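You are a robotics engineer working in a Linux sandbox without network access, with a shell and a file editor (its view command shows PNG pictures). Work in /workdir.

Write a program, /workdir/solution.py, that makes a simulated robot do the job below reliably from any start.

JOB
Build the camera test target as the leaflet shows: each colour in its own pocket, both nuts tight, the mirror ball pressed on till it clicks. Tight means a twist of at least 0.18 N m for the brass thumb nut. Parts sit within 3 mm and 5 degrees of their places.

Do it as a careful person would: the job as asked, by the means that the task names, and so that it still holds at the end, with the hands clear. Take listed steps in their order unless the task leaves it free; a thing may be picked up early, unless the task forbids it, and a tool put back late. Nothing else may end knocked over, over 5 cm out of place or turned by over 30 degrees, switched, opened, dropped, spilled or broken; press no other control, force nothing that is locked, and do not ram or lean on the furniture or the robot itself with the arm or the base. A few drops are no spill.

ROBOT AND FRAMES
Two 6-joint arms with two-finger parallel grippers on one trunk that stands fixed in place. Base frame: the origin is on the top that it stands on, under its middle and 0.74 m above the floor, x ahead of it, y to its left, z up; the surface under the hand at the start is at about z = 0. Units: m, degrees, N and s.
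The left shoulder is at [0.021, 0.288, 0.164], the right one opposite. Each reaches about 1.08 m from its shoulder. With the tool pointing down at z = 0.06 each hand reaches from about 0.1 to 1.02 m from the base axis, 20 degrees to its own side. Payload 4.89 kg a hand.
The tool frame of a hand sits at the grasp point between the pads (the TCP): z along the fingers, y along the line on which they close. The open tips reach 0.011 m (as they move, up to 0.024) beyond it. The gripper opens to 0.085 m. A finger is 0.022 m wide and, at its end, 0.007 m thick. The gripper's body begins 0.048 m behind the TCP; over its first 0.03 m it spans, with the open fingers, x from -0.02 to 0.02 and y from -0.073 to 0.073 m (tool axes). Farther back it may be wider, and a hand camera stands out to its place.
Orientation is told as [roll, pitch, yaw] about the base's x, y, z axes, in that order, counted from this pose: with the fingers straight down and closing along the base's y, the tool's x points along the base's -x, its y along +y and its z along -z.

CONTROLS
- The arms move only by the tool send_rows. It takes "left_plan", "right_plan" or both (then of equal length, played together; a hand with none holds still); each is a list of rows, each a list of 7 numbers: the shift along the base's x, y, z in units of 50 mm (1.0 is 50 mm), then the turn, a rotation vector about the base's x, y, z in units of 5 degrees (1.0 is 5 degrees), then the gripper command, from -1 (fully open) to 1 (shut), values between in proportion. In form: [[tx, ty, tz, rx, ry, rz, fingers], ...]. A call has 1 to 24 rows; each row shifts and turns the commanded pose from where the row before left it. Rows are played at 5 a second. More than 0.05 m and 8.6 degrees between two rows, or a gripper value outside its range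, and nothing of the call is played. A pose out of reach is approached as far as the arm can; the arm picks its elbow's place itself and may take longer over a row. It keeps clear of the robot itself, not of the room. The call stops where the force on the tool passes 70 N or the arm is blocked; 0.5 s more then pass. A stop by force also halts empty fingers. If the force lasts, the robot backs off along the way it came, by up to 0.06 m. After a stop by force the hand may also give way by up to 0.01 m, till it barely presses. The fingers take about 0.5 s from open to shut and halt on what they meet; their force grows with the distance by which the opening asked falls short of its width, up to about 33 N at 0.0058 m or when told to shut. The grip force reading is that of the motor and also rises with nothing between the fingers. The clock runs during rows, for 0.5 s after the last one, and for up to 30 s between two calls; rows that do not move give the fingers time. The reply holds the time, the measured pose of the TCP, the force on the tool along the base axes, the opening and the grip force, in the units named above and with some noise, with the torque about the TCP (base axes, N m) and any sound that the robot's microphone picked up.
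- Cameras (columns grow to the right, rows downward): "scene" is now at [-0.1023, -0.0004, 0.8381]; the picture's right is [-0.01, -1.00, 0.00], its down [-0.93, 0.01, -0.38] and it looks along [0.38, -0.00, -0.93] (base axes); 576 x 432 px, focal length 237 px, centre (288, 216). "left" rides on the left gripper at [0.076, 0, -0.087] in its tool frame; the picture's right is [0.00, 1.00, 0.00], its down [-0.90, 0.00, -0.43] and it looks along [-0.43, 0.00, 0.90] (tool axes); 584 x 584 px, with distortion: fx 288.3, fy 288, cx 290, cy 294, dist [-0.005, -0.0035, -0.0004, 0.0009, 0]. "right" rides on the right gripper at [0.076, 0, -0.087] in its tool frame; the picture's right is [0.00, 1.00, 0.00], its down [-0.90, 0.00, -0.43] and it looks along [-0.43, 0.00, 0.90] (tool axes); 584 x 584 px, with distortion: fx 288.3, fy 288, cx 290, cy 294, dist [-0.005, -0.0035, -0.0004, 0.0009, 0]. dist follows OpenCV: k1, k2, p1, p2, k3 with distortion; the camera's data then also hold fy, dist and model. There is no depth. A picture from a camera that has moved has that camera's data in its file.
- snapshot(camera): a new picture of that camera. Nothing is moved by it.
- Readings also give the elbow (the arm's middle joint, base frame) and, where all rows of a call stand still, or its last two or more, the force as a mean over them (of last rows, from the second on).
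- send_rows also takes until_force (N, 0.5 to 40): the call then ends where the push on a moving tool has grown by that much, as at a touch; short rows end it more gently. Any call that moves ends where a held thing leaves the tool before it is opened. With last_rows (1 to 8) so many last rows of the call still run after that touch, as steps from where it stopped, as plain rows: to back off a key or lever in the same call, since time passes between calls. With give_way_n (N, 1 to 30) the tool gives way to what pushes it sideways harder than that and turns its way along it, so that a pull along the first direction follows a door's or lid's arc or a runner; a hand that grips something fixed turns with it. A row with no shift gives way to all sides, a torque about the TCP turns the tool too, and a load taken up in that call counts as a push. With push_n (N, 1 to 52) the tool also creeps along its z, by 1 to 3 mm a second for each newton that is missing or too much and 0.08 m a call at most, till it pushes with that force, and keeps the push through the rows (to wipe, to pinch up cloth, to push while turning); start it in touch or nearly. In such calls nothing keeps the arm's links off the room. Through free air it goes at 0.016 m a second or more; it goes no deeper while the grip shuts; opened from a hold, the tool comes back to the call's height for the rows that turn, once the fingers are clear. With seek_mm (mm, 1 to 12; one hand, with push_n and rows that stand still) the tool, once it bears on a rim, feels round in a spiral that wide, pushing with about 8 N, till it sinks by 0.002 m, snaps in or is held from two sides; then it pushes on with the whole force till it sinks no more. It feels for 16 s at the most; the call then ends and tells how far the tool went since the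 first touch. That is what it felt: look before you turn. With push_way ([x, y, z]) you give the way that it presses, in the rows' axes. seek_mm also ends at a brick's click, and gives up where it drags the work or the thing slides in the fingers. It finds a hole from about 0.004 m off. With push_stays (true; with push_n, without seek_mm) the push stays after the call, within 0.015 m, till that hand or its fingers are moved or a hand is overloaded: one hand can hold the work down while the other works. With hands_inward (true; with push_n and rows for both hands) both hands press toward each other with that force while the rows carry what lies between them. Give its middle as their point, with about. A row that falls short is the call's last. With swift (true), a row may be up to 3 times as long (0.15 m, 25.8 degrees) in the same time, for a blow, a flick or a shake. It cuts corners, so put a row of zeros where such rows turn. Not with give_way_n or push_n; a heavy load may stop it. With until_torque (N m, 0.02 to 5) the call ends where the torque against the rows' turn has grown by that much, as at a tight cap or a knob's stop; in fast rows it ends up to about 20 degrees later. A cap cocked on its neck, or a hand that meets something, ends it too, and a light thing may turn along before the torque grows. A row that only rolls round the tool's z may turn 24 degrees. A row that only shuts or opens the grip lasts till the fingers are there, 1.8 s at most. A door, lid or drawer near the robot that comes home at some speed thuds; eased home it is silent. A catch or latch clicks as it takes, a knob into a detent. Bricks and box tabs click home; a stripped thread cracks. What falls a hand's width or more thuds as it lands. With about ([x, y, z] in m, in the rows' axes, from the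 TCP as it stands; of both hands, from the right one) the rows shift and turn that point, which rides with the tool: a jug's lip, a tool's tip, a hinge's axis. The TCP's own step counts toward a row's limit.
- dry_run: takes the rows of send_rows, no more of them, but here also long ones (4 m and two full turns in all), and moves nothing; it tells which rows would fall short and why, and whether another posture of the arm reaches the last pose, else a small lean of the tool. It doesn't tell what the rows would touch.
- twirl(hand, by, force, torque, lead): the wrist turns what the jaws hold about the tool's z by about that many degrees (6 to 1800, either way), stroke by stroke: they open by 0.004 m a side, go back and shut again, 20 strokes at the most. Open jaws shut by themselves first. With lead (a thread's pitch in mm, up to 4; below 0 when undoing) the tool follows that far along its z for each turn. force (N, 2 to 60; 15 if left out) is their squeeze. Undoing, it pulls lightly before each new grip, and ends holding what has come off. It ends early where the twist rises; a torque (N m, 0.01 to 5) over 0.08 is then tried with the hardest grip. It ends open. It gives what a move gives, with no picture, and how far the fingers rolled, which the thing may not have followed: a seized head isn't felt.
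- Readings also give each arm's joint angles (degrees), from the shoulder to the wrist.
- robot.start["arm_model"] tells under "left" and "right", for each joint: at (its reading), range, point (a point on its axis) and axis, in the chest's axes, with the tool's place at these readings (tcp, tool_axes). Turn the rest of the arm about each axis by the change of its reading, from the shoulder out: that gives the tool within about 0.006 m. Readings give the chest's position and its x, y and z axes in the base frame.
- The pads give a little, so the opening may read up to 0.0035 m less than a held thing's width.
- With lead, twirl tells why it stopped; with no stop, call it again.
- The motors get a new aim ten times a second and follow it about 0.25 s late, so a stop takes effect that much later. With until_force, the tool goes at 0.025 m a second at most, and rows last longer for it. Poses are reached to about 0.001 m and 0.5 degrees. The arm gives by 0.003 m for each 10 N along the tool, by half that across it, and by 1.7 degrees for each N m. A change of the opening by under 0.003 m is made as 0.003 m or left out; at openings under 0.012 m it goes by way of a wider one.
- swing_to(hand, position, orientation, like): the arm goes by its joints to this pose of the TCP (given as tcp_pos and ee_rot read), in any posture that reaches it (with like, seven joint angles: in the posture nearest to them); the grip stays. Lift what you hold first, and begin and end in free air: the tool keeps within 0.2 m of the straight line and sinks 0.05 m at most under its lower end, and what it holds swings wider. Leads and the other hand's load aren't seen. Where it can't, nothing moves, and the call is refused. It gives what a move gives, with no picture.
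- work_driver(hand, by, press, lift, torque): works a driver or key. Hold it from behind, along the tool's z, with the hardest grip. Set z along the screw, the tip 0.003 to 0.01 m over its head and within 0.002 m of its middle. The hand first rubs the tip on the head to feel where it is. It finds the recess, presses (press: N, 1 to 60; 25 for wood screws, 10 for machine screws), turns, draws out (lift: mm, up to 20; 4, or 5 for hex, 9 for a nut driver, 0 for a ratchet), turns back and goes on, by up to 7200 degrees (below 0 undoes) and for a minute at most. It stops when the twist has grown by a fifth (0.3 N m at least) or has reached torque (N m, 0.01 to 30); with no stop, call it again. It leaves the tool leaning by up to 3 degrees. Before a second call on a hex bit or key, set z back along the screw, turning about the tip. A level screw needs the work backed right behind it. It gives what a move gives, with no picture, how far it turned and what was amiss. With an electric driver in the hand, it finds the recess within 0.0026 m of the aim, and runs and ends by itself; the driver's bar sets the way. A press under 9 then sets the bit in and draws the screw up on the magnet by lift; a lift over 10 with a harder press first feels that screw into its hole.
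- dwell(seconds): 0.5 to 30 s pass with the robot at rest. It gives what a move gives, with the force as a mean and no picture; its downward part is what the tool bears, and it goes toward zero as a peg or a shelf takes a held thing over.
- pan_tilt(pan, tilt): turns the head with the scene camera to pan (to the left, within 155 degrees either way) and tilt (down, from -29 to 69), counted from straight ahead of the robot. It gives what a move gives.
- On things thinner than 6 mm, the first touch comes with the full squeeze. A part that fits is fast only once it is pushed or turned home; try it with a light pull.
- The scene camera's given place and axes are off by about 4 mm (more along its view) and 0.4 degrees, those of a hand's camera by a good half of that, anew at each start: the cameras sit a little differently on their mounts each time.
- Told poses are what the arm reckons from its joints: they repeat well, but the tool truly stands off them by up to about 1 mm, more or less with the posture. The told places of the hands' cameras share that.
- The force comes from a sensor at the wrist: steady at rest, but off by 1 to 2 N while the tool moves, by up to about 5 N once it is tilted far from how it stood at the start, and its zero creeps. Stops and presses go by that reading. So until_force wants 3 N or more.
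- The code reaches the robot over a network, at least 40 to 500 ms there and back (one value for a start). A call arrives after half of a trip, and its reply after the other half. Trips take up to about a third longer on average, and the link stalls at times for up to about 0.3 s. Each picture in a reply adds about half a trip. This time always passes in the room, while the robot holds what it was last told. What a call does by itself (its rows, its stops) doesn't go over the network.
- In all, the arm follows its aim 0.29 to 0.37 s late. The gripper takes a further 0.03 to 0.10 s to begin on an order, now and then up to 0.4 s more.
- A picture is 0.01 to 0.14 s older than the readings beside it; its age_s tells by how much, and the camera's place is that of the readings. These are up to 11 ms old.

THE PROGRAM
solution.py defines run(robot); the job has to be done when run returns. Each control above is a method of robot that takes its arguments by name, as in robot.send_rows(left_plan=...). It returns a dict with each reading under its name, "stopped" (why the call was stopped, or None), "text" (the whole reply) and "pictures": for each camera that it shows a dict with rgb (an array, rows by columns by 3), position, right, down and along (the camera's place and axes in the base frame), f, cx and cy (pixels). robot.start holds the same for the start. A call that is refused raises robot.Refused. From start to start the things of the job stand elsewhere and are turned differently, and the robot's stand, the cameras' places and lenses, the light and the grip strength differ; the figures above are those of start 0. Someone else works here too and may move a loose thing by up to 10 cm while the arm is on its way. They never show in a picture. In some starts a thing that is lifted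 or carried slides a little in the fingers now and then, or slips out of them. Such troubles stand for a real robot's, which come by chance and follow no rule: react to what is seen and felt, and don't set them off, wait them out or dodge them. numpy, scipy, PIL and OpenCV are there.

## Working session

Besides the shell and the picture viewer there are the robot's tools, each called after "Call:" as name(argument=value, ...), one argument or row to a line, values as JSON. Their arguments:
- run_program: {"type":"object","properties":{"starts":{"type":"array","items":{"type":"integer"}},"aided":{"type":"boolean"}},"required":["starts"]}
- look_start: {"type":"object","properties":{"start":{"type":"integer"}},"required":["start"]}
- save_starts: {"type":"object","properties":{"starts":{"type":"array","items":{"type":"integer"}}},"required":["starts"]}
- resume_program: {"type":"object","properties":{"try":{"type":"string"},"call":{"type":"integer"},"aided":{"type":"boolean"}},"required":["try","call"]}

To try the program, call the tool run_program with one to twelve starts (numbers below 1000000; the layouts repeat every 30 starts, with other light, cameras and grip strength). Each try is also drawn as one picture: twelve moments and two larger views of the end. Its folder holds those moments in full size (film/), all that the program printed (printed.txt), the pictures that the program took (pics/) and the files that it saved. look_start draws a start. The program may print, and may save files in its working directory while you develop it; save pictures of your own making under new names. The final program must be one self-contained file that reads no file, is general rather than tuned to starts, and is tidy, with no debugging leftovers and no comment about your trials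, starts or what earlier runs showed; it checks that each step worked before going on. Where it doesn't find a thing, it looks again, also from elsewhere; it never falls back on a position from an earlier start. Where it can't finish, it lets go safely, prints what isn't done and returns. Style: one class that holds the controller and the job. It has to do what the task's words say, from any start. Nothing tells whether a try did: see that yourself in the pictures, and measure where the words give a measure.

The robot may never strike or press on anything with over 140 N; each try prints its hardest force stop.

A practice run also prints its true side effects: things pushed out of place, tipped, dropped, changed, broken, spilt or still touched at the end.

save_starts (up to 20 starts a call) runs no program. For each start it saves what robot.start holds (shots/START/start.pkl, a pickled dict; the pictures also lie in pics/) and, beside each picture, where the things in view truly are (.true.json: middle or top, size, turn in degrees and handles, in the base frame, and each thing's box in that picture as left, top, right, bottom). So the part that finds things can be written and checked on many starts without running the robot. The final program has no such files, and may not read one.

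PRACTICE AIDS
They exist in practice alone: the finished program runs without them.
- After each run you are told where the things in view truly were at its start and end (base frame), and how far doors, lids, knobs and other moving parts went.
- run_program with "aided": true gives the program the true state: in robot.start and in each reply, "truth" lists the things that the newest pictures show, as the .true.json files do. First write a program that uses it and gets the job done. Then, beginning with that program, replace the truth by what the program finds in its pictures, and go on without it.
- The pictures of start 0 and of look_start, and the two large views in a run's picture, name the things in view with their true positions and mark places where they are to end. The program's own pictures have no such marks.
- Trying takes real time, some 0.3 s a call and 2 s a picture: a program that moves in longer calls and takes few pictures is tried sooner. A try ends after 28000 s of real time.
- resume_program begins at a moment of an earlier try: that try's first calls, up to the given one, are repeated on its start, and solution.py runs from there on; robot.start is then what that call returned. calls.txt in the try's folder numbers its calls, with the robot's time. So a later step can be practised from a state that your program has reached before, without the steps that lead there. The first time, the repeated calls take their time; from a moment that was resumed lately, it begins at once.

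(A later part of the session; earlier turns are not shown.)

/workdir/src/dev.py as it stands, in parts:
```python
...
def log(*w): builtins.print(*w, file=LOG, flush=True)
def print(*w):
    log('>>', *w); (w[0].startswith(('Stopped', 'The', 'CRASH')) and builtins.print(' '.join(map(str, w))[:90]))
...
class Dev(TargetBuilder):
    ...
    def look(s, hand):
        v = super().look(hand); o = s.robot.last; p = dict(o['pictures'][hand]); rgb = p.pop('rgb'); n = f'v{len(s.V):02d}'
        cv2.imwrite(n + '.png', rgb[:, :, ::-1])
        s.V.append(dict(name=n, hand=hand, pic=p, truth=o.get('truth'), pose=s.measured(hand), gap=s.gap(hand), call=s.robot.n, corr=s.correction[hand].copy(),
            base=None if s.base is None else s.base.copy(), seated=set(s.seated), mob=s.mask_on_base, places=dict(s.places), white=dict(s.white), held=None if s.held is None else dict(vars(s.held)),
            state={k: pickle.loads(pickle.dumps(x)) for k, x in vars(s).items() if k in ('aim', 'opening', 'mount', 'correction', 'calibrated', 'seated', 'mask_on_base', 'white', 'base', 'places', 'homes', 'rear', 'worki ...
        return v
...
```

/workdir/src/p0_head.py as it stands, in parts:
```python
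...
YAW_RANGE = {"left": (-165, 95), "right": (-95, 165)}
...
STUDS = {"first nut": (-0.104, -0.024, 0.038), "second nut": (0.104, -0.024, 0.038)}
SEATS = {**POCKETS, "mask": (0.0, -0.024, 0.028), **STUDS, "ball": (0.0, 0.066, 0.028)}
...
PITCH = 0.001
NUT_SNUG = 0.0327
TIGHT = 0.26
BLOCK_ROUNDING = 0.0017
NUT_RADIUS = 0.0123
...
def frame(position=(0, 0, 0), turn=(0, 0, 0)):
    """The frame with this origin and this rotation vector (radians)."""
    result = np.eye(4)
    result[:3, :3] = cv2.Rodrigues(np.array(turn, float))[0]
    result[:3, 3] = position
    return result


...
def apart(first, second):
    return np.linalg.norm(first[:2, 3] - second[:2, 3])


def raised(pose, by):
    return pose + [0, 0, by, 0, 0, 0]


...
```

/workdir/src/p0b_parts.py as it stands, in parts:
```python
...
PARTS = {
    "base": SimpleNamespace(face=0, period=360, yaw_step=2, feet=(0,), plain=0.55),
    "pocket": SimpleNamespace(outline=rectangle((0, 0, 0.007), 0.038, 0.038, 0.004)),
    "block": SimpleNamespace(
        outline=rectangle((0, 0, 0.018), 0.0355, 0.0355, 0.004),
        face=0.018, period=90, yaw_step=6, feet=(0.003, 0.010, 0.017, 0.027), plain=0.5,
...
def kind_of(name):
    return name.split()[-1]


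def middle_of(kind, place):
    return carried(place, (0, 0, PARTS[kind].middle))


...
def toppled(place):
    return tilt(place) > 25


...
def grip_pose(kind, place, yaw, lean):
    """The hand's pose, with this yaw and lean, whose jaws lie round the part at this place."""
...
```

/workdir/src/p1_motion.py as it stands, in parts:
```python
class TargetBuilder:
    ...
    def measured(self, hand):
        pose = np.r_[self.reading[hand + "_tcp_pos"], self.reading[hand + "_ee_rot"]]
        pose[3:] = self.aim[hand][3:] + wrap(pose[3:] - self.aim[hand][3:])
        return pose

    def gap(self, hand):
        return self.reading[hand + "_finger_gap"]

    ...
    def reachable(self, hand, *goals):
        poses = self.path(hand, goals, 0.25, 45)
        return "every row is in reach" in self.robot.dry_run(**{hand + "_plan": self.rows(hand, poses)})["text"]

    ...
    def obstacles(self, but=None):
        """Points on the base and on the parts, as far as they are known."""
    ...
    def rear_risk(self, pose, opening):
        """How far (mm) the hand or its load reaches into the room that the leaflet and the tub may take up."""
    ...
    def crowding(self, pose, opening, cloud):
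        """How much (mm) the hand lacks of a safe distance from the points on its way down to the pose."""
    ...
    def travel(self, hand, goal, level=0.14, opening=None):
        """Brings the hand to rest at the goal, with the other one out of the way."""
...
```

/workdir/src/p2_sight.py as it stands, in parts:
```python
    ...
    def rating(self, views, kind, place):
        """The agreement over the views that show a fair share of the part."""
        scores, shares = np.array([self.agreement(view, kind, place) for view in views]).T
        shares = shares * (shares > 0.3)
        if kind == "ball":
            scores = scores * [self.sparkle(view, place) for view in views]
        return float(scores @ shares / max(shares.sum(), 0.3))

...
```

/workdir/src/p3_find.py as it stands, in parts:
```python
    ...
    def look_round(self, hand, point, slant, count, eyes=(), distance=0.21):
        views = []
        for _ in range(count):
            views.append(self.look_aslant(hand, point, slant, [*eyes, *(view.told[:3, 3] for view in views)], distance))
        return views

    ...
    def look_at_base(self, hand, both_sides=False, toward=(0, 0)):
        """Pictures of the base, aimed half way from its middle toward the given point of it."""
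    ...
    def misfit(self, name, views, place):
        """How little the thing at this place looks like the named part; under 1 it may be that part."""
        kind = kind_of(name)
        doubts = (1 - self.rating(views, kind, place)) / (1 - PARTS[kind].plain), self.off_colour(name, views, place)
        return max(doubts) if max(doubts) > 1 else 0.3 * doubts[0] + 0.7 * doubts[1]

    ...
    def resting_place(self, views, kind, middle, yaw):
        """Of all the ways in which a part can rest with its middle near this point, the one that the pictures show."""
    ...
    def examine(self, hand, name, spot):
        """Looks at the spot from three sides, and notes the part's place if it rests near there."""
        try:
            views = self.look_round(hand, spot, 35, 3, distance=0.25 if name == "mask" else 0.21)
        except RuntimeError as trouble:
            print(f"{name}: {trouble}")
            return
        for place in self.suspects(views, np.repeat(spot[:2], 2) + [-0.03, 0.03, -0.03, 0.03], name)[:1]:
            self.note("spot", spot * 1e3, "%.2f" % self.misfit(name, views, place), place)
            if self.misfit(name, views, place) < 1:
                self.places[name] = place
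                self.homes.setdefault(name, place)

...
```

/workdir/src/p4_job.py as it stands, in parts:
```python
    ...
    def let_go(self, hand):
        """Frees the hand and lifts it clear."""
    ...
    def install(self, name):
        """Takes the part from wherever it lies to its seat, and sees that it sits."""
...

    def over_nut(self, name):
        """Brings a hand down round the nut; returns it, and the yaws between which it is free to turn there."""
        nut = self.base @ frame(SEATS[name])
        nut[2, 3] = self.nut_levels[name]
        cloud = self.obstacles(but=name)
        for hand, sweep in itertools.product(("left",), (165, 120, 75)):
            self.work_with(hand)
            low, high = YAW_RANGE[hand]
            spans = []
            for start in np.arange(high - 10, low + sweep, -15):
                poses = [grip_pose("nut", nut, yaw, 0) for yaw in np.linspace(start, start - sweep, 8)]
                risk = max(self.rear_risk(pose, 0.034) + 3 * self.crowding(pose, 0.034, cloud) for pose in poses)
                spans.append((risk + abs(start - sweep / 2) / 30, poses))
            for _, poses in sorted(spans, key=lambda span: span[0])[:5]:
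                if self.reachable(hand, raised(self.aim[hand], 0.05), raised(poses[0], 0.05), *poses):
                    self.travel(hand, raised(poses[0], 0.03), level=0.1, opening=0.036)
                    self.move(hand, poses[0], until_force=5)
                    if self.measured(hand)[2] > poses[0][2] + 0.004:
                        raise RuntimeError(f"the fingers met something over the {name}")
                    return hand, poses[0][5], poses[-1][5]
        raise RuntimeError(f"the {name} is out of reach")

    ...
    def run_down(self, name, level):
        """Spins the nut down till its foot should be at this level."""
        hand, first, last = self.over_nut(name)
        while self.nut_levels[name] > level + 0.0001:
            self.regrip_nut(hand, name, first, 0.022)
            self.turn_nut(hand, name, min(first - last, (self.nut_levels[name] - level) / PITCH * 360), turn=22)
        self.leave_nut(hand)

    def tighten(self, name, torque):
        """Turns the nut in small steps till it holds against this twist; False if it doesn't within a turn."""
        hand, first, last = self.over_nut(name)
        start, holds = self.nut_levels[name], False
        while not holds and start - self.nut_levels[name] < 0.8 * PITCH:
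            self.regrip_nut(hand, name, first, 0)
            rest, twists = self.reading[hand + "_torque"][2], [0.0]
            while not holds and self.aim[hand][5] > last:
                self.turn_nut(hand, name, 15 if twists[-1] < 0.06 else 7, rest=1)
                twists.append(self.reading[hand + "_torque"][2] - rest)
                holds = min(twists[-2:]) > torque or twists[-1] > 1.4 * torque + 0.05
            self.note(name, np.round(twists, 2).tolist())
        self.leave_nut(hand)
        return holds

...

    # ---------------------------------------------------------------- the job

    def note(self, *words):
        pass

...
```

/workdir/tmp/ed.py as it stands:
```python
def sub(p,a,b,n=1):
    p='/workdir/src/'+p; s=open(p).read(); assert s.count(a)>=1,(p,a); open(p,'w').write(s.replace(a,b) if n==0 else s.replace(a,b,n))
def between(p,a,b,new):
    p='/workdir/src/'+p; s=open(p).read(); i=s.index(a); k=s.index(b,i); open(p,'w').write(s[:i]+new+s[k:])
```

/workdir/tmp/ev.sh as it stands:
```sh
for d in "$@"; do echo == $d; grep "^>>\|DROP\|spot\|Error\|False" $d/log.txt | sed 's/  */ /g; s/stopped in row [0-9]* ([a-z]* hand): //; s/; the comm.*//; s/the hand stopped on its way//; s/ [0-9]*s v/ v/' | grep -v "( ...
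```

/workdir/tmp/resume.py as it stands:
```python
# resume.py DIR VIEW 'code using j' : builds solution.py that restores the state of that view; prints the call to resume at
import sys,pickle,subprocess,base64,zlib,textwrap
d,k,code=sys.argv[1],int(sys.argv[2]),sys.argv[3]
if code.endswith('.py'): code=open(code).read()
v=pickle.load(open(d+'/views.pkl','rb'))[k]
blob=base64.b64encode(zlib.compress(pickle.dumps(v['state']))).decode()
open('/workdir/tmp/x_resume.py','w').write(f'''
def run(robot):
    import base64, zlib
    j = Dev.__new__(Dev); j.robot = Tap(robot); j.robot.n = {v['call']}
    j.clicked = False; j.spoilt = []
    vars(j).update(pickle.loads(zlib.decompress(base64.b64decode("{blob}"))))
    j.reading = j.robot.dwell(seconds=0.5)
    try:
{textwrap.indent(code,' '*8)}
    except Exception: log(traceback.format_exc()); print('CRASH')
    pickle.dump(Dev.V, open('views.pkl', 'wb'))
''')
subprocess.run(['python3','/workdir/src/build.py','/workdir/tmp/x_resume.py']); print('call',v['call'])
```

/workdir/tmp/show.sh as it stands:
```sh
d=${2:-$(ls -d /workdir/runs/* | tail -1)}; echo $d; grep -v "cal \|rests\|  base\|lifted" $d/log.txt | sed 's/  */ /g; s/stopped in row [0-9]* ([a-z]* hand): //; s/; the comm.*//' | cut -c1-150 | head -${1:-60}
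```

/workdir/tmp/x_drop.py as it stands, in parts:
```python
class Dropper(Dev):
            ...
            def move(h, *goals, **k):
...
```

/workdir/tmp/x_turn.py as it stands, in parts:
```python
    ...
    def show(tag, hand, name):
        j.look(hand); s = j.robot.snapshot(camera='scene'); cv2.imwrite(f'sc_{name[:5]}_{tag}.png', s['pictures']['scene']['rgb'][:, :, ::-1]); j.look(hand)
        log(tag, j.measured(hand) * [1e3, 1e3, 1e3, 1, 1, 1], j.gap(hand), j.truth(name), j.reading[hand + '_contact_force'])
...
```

```bash
cd /workdir; python3 - <<'E'
exec(open('/workdir/tmp/ed.py').read())
sub('p3_find.py','if self.misfit(name, views, place) < 1:\n                self.places[name] = place','if self.misfit(name, views, place) < 1 and self.rating(views, kind_of(name), place) > 0.4:\n                self.places[name] = place')
between('p4_job.py','    def over_nut(','    # ---------------------------------------------------------------- the job','''    def nut_place(self, name):
        return self.base @ frame((*SEATS[name][:2], max(self.nut_levels[name], NUT_DOWN)))

    def over_nut(self, hand, name):
        """Brings the hand down round the nut; returns the yaws between which it is free to turn there."""
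        self.look_at_base(hand)
        cloud, (low, high) = self.obstacles(but=name), YAW_RANGE[hand]
        spans = []
        for sweep in (165, 120, 75):
            for start in np.arange(high - 10, low + sweep, -15):
                poses = [grip_pose("nut", self.nut_place(name), yaw, 0) for yaw in np.linspace(start, start - sweep, 8)]
                risk = max(self.rear_risk(pose, 0.034) + 3 * self.crowding(pose, 0.034, cloud) for pose in poses)
                spans.append((risk + abs(start - sweep / 2) / 30 - sweep / 20, poses))
        for _, poses in sorted(spans, key=lambda span: span[0]):
            if self.reachable(hand, raised(self.aim[hand], 0.05), raised(poses[0], 0.05), *poses):
                self.travel(hand, raised(poses[0], 0.03), level=0.1, opening=0.036)
                self.move(hand, poses[0], until_force=5)
                if self.measured(hand)[2] > poses[0][2] + 0.004:
                    raise RuntimeError("the fingers met something")
                return poses[0][5], poses[-1][5]
        raise RuntimeError("it is out of reach")

    def regrip_nut(self, hand, name, yaw, opening):
        if self.opening[hand] < 0.03:
            self.move(hand, opening=0.034)
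        self.move(hand, grip_pose("nut", self.nut_place(name), yaw, 0), turn=22)
        self.move(hand, opening=opening)
        if abs(self.gap(hand) - PARTS["nut"].width) > 0.004 or self.reading[hand + "_gripper_force"] < 10:
            raise RuntimeError("it isn't between the fingers")

    def turn_nut(self, hand, name, by, **options):
        """Turns the gripped nut clockwise, following it down its thread."""
        yaw = self.aim[hand][5]
        stopped = self.move(hand, self.aim[hand] - [0, 0, PITCH * by / 360, 0, 0, by], **options)
        self.nut_levels[name] -= PITCH * (yaw - self.aim[hand][5]) / 360
        if stopped:
            raise RuntimeError(f"the hand stopped in turning it ({stopped})")

    def spin(self, hand, name, first, last):
        """Spins the nut down till it nearly bears on the mask."""
        while self.nut_levels[name] > NUT_SNUG + 0.0001:
            self.regrip_nut(hand, name, first, 0.022)
            self.turn_nut(hand, name, min(first - last, (self.nut_levels[name] - NUT_SNUG) / PITCH * 360), turn=22)
        return True

    def twist(self, hand, name, first, last, torque):
        """Turns the nut in small steps till it holds against this twist; False if it doesn't within a turn."""
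        start = self.nut_levels[name]
        while start - self.nut_levels[name] < 0.8 * PITCH:
            self.regrip_nut(hand, name, first, 0)
            rest, twists = self.reading[hand + "_torque"][2], [0.0]
            while self.aim[hand][5] > last:
                self.turn_nut(hand, name, 15 if twists[-1] < 0.06 else 7, rest=1)
                twists.append(self.reading[hand + "_torque"][2] - rest)
                if min(twists[-2:]) > torque or twists[-1] > 1.4 * torque + 0.05:
                    self.note(name, np.round(twists, 2).tolist())
                    return True
            self.note(name, np.round(twists, 2).tolist())
        return False

    def on_stud(self, hand, name):
        """Whether the nut is to be seen on its stud; notes at what level."""
        self.look_at_base(hand)
        guess = self.nut_place(name)
        views = self.look_round(hand, middle_of("nut", guess), 30, 3)
        place = self.resting_place(views, "nut", middle_of("nut", guess), 0)
        found = self.misfit(name, views, place) < 1 and apart(place, guess) < 0.004 and not toppled(place)
        if found:
            self.nut_levels[name] = place[2, 3]
        return found

    def work_nut(self, name, torque):
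        """One visit to the nut: to spin it down if it is high, else to twist it. Whether it now holds that torque."""
        if name not in self.seated:
            self.install(name)
            self.nut_levels[name] = SEATS[name][2]
        hand, holds = "left", False
        try:
            span = self.over_nut(hand, name)
            self.spin(hand, name, *span)
            holds = torque > 0 and self.twist(hand, name, *span, torque)
            self.move(hand, opening=0.036)
            self.move(hand, raised(self.aim[hand], 0.04))
        except RuntimeError as trouble:
            print(f"{name}: {trouble}")
            self.let_go(hand)
            if not self.on_stud(hand, name):
                self.seated.discard(name)
            return False
        return holds or not torque

    def screw_nuts(self):
        """Brings both nuts down and tightens them by turns, so that the mask stays level."""
        for torque in (0, 0.09, TIGHT, TIGHT):
            waiting = list(STUDS)
            for _ in range(10):
                waiting = [name for name in waiting if not self.work_nut(name, torque)]
            if waiting:
                raise RuntimeError(f"the {waiting[0]} isn't tight")

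''')
sub('p4_job.py','''/ PITCH * 360), turn=22)
        return True
''','''/ PITCH * 360), turn=22)
''')
sub('p4_job.py','''        hand, holds = "left", False
        try:
            span = self.over_nut(hand, name)
            self.spin(hand, name, *span)
            holds = torque > 0 and self.twist(hand, name, *span, torque)
''','''        hand = "left"
        try:
            span = self.over_nut(hand, name)
            self.spin(hand, name, *span)
            holds = torque == 0 or self.twist(hand, name, *span, torque)
''')
sub('p4_job.py','return holds or not torque','return holds')
sub('p4_job.py','"""One visit to the nut: to spin it down if it is high, else to twist it. Whether it now holds that torque."""','"""Sets the nut on, spins it down and twists it, as far as it needs; whether it then holds this torque."""')
sub('p0_head.py','NUT_SNUG = 0.0327\n','NUT_SNUG = 0.0327\nNUT_DOWN = 0.031\n')
E
grep -h "nut \[" runs/018_start6/log.txt | cut -c1-200; sed -n '/def twist/,/def on_stud/p' src/p4_job.py | head -3; python3 - <<'E'
import re,glob
t=open(glob.glob('/workdir/runs/018_start6/calls.txt')[0]).read().split('\n'); print(t[345:350])
E
```

```text
   [534 790s v90] first nut [0.0, 0.02, 0.01, 0.02, 0.01, 0.01, 0.01, 0.01, 0.02, 0.02, 0.03, 0.02, 0.01]
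   [549 815s v90] first nut [0.0, 0.02, 0.01, 0.03, 0.03, 0.04, 0.04, 0.03, 0.04, 0.04, 0.03, 0.05, 0.05]
   [570 851s v90] second nut [0.0, 0.03, 0.04, 0.02, 0.02, 0.04, 0.03, 0.04, 0.0, 0.01, 0.03, 0.02, 0.04]
   [583 872s v90] second nut [0.0, 0.03, 0.04, 0.05, 0.05, 0.08, 0.09, 0.06, 0.05, 0.1, 0.1]
   [596 892s v91] first nut [0.0, 0.2]
   [615 917s v92] first nut [0.0, 0.2, 0.24, 0.24, 0.31, 0.25, 0.26, 0.55]
   [631 940s v92] second nut [0.0, 0.25, 0.19, 0.1, 0.05, 0.28, 0.25, 0.3, 0.28]
   [644 958s v93] first nut [0.0, 0.57]
   [655 974s v93] second nut [0.0, -0.01, 0.27, 0.34]
    def twist(self, hand, name, first, last, torque):
        """Turns the nut in small steps till it holds against this twist; False if it doesn't within a turn."""
        start = self.nut_levels[name]
['346 453.9 s snapshot', '347 454.5 s dry_run', '348 458.1 s send_rows', '349 458.5 s snapshot', '350 459.9 s send_rows']
```

```bash
cd /workdir
cat > tmp/c1.py <<'E'
name, hand = 'first nut', 'left'
j.seated |= set(STUDS); j.nut_levels[name] = .038
def tr():
    j.look(hand); T = j.robot.last['truth']
    n = min([t for t in T if 'nut' in t['name']], key=lambda t: np.linalg.norm(t['centre'][:2] - j.aim[hand][:2]))
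    return n['foot_top_z'][0], n['yaw'], [t['yaw'] for t in T if 'base' in t['name']]
span = j.over_nut(hand, name); log(span, tr())
j.spin(hand, name, *span); log('spun', tr())
for k in range(9):
    j.regrip_nut(hand, name, span[0], 0); rest = j.reading[hand + '_torque'][2]; tw = []; a = (.038 - j.nut_levels[name]) * 360e3
    while j.aim[hand][5] > span[1]:
        j.turn_nut(hand, name, 15 if not tw or tw[-1] < .06 else 7, rest=1); tw.append(round(j.reading[hand + '_torque'][2] - rest, 2))
    log('%d' % a, tw, tr())
    if min(tw[-3:]) > .4: break
E
python3 tmp/resume.py runs/023_start3 -1 tmp/c1.py
```

```text
call 554
```

```bash
cd /workdir && cat tmp/c1.py && ls runs | tail -5 && wc -l src/*.py solution.py
```

```text
name, hand = 'first nut', 'left'
j.seated |= set(STUDS); j.nut_levels[name] = .038
def tr():
    j.look(hand); T = j.robot.last['truth']
    n = min([t for t in T if 'nut' in t['name']], key=lambda t: np.linalg.norm(t['centre'][:2] - j.aim[hand][:2]))
    return n['foot_top_z'][0], n['yaw'], [t['yaw'] for t in T if 'base' in t['name']]
span = j.over_nut(hand, name); log(span, tr())
j.spin(hand, name, *span); log('spun', tr())
for k in range(9):
    j.regrip_nut(hand, name, span[0], 0); rest = j.reading[hand + '_torque'][2]; tw = []; a = (.038 - j.nut_levels[name]) * 360e3
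    while j.aim[hand][5] > span[1]:
        j.turn_nut(hand, name, 15 if not tw or tw[-1] < .06 else 7, rest=1); tw.append(round(j.reading[hand + '_torque'][2] - rest, 2))
    log('%d' % a, tw, tr())
    if min(tw[-3:]) > .4: break
023_start3
024_start10
024_start11
024_start8
024_start9
     6 src/build.py
    73 src/dev.py
   223 src/p0_head.py
   107 src/p0b_parts.py
   149 src/p1_motion.py
   214 src/p2_sight.py
   281 src/p3_find.py
   446 src/p4_job.py
  1518 solution.py
  3017 total
```

Call:
resume_program(
  try="023_start3",
  call=554,
  aided=true,
)

```text
start 3: the program ran to its end; ended at 1141 s after 254 calls; force stops 0; side effects: tg nut1 is still touched; picture: runs/025_start3/film.png
truly, at the start (base frame, m): target base middle [0.284, -0.03, 0.02], turned -165.0 degrees; red block middle [0.268, -0.318, 0.013], turned -85.0 degrees; green block middle [0.354, -0.386, 0.013], turned -85.0 degrees; blue block middle [0.26, -0.242, 0.013], turned -85.0 degrees; white block middle [0.324, -0.323, 0.013], turned -177.0 degrees; grey block middle [0.275, -0.394, 0.013], turned -85.0 degrees; yellow block middle [0.34, -0.235, 0.013], turned -85.0 degrees; window mask middle [0.341, 0.265, 0.025], turned -89.0 degrees; brass thumb nut middle [0.237, 0.338, 0.012], turned -89.0 degrees; mirror ball middle [0.236, 0.193, 0.035], turned -89.0 degrees; target leaflet middle [0.591, 0.037, 0.133], turned -89.0 degrees; yellow t-shirt middle [0.568, -0.42, 0.036], its own corners (two of the hem, then the upper outer ends) [[0.489, -0.425, 0.005], [0.561, -0.417, 0.005], [0.617, -0.519, 0.005], [0.513, -0.344, 0.005]], the middle of its top edge [0.652, -0.443, 0.009], 20% lying open; blue washing tub middle [0.565, -0.43, 0.043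], turned -90.0 degrees; block tray middle [0.307, -0.314, 0.006], turned -85.0 degrees; mask tray middle [0.303, 0.264, 0.008], turned -89.0 degrees; folded blue t-shirt middle [0.585, 0.436, 0.031], turned -89.0 degrees
truly, at the end (base frame, m): target base middle [0.286, -0.025, 0.02], turned -165.0 degrees; red block middle [0.268, -0.318, 0.013], turned -85.0 degrees; green block middle [0.354, -0.386, 0.013], turned -85.0 degrees; blue block middle [0.258, -0.223, 0.013], turned -83.0 degrees; white block middle [0.324, -0.323, 0.013], turned -177.0 degrees; grey block middle [0.275, -0.394, 0.013], turned -85.0 degrees; yellow block middle [0.34, -0.235, 0.013], turned -85.0 degrees; window mask middle [0.341, 0.266, 0.025], turned -89.0 degrees; brass thumb nut middle [0.38, 0.025, 0.04], turned -7.0 degrees; mirror ball middle [0.235, 0.193, 0.035], turned -86.0 degrees; target leaflet middle [0.591, 0.037, 0.133], turned -89.0 degrees; mask tray middle [0.303, 0.264, 0.008], turned -89.0 degrees; block tray middle [0.307, -0.314, 0.006], turned -85.0 degrees; yellow t-shirt middle [0.568, -0.42, 0.036], its own corners (two of the hem, then the upper outer ends) [[0.489, -0.425, 0.005], [0.561, -0.417, 0.005], [0.617, -0.519, 0.005], [0.513, -0.344, 0.005]], the middle of its top edge [0.652, -0.443, 0.009], 20% lying open; blue washing tub middle [0.565, -0.43, 0.043], turned -90.0 degrees
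```

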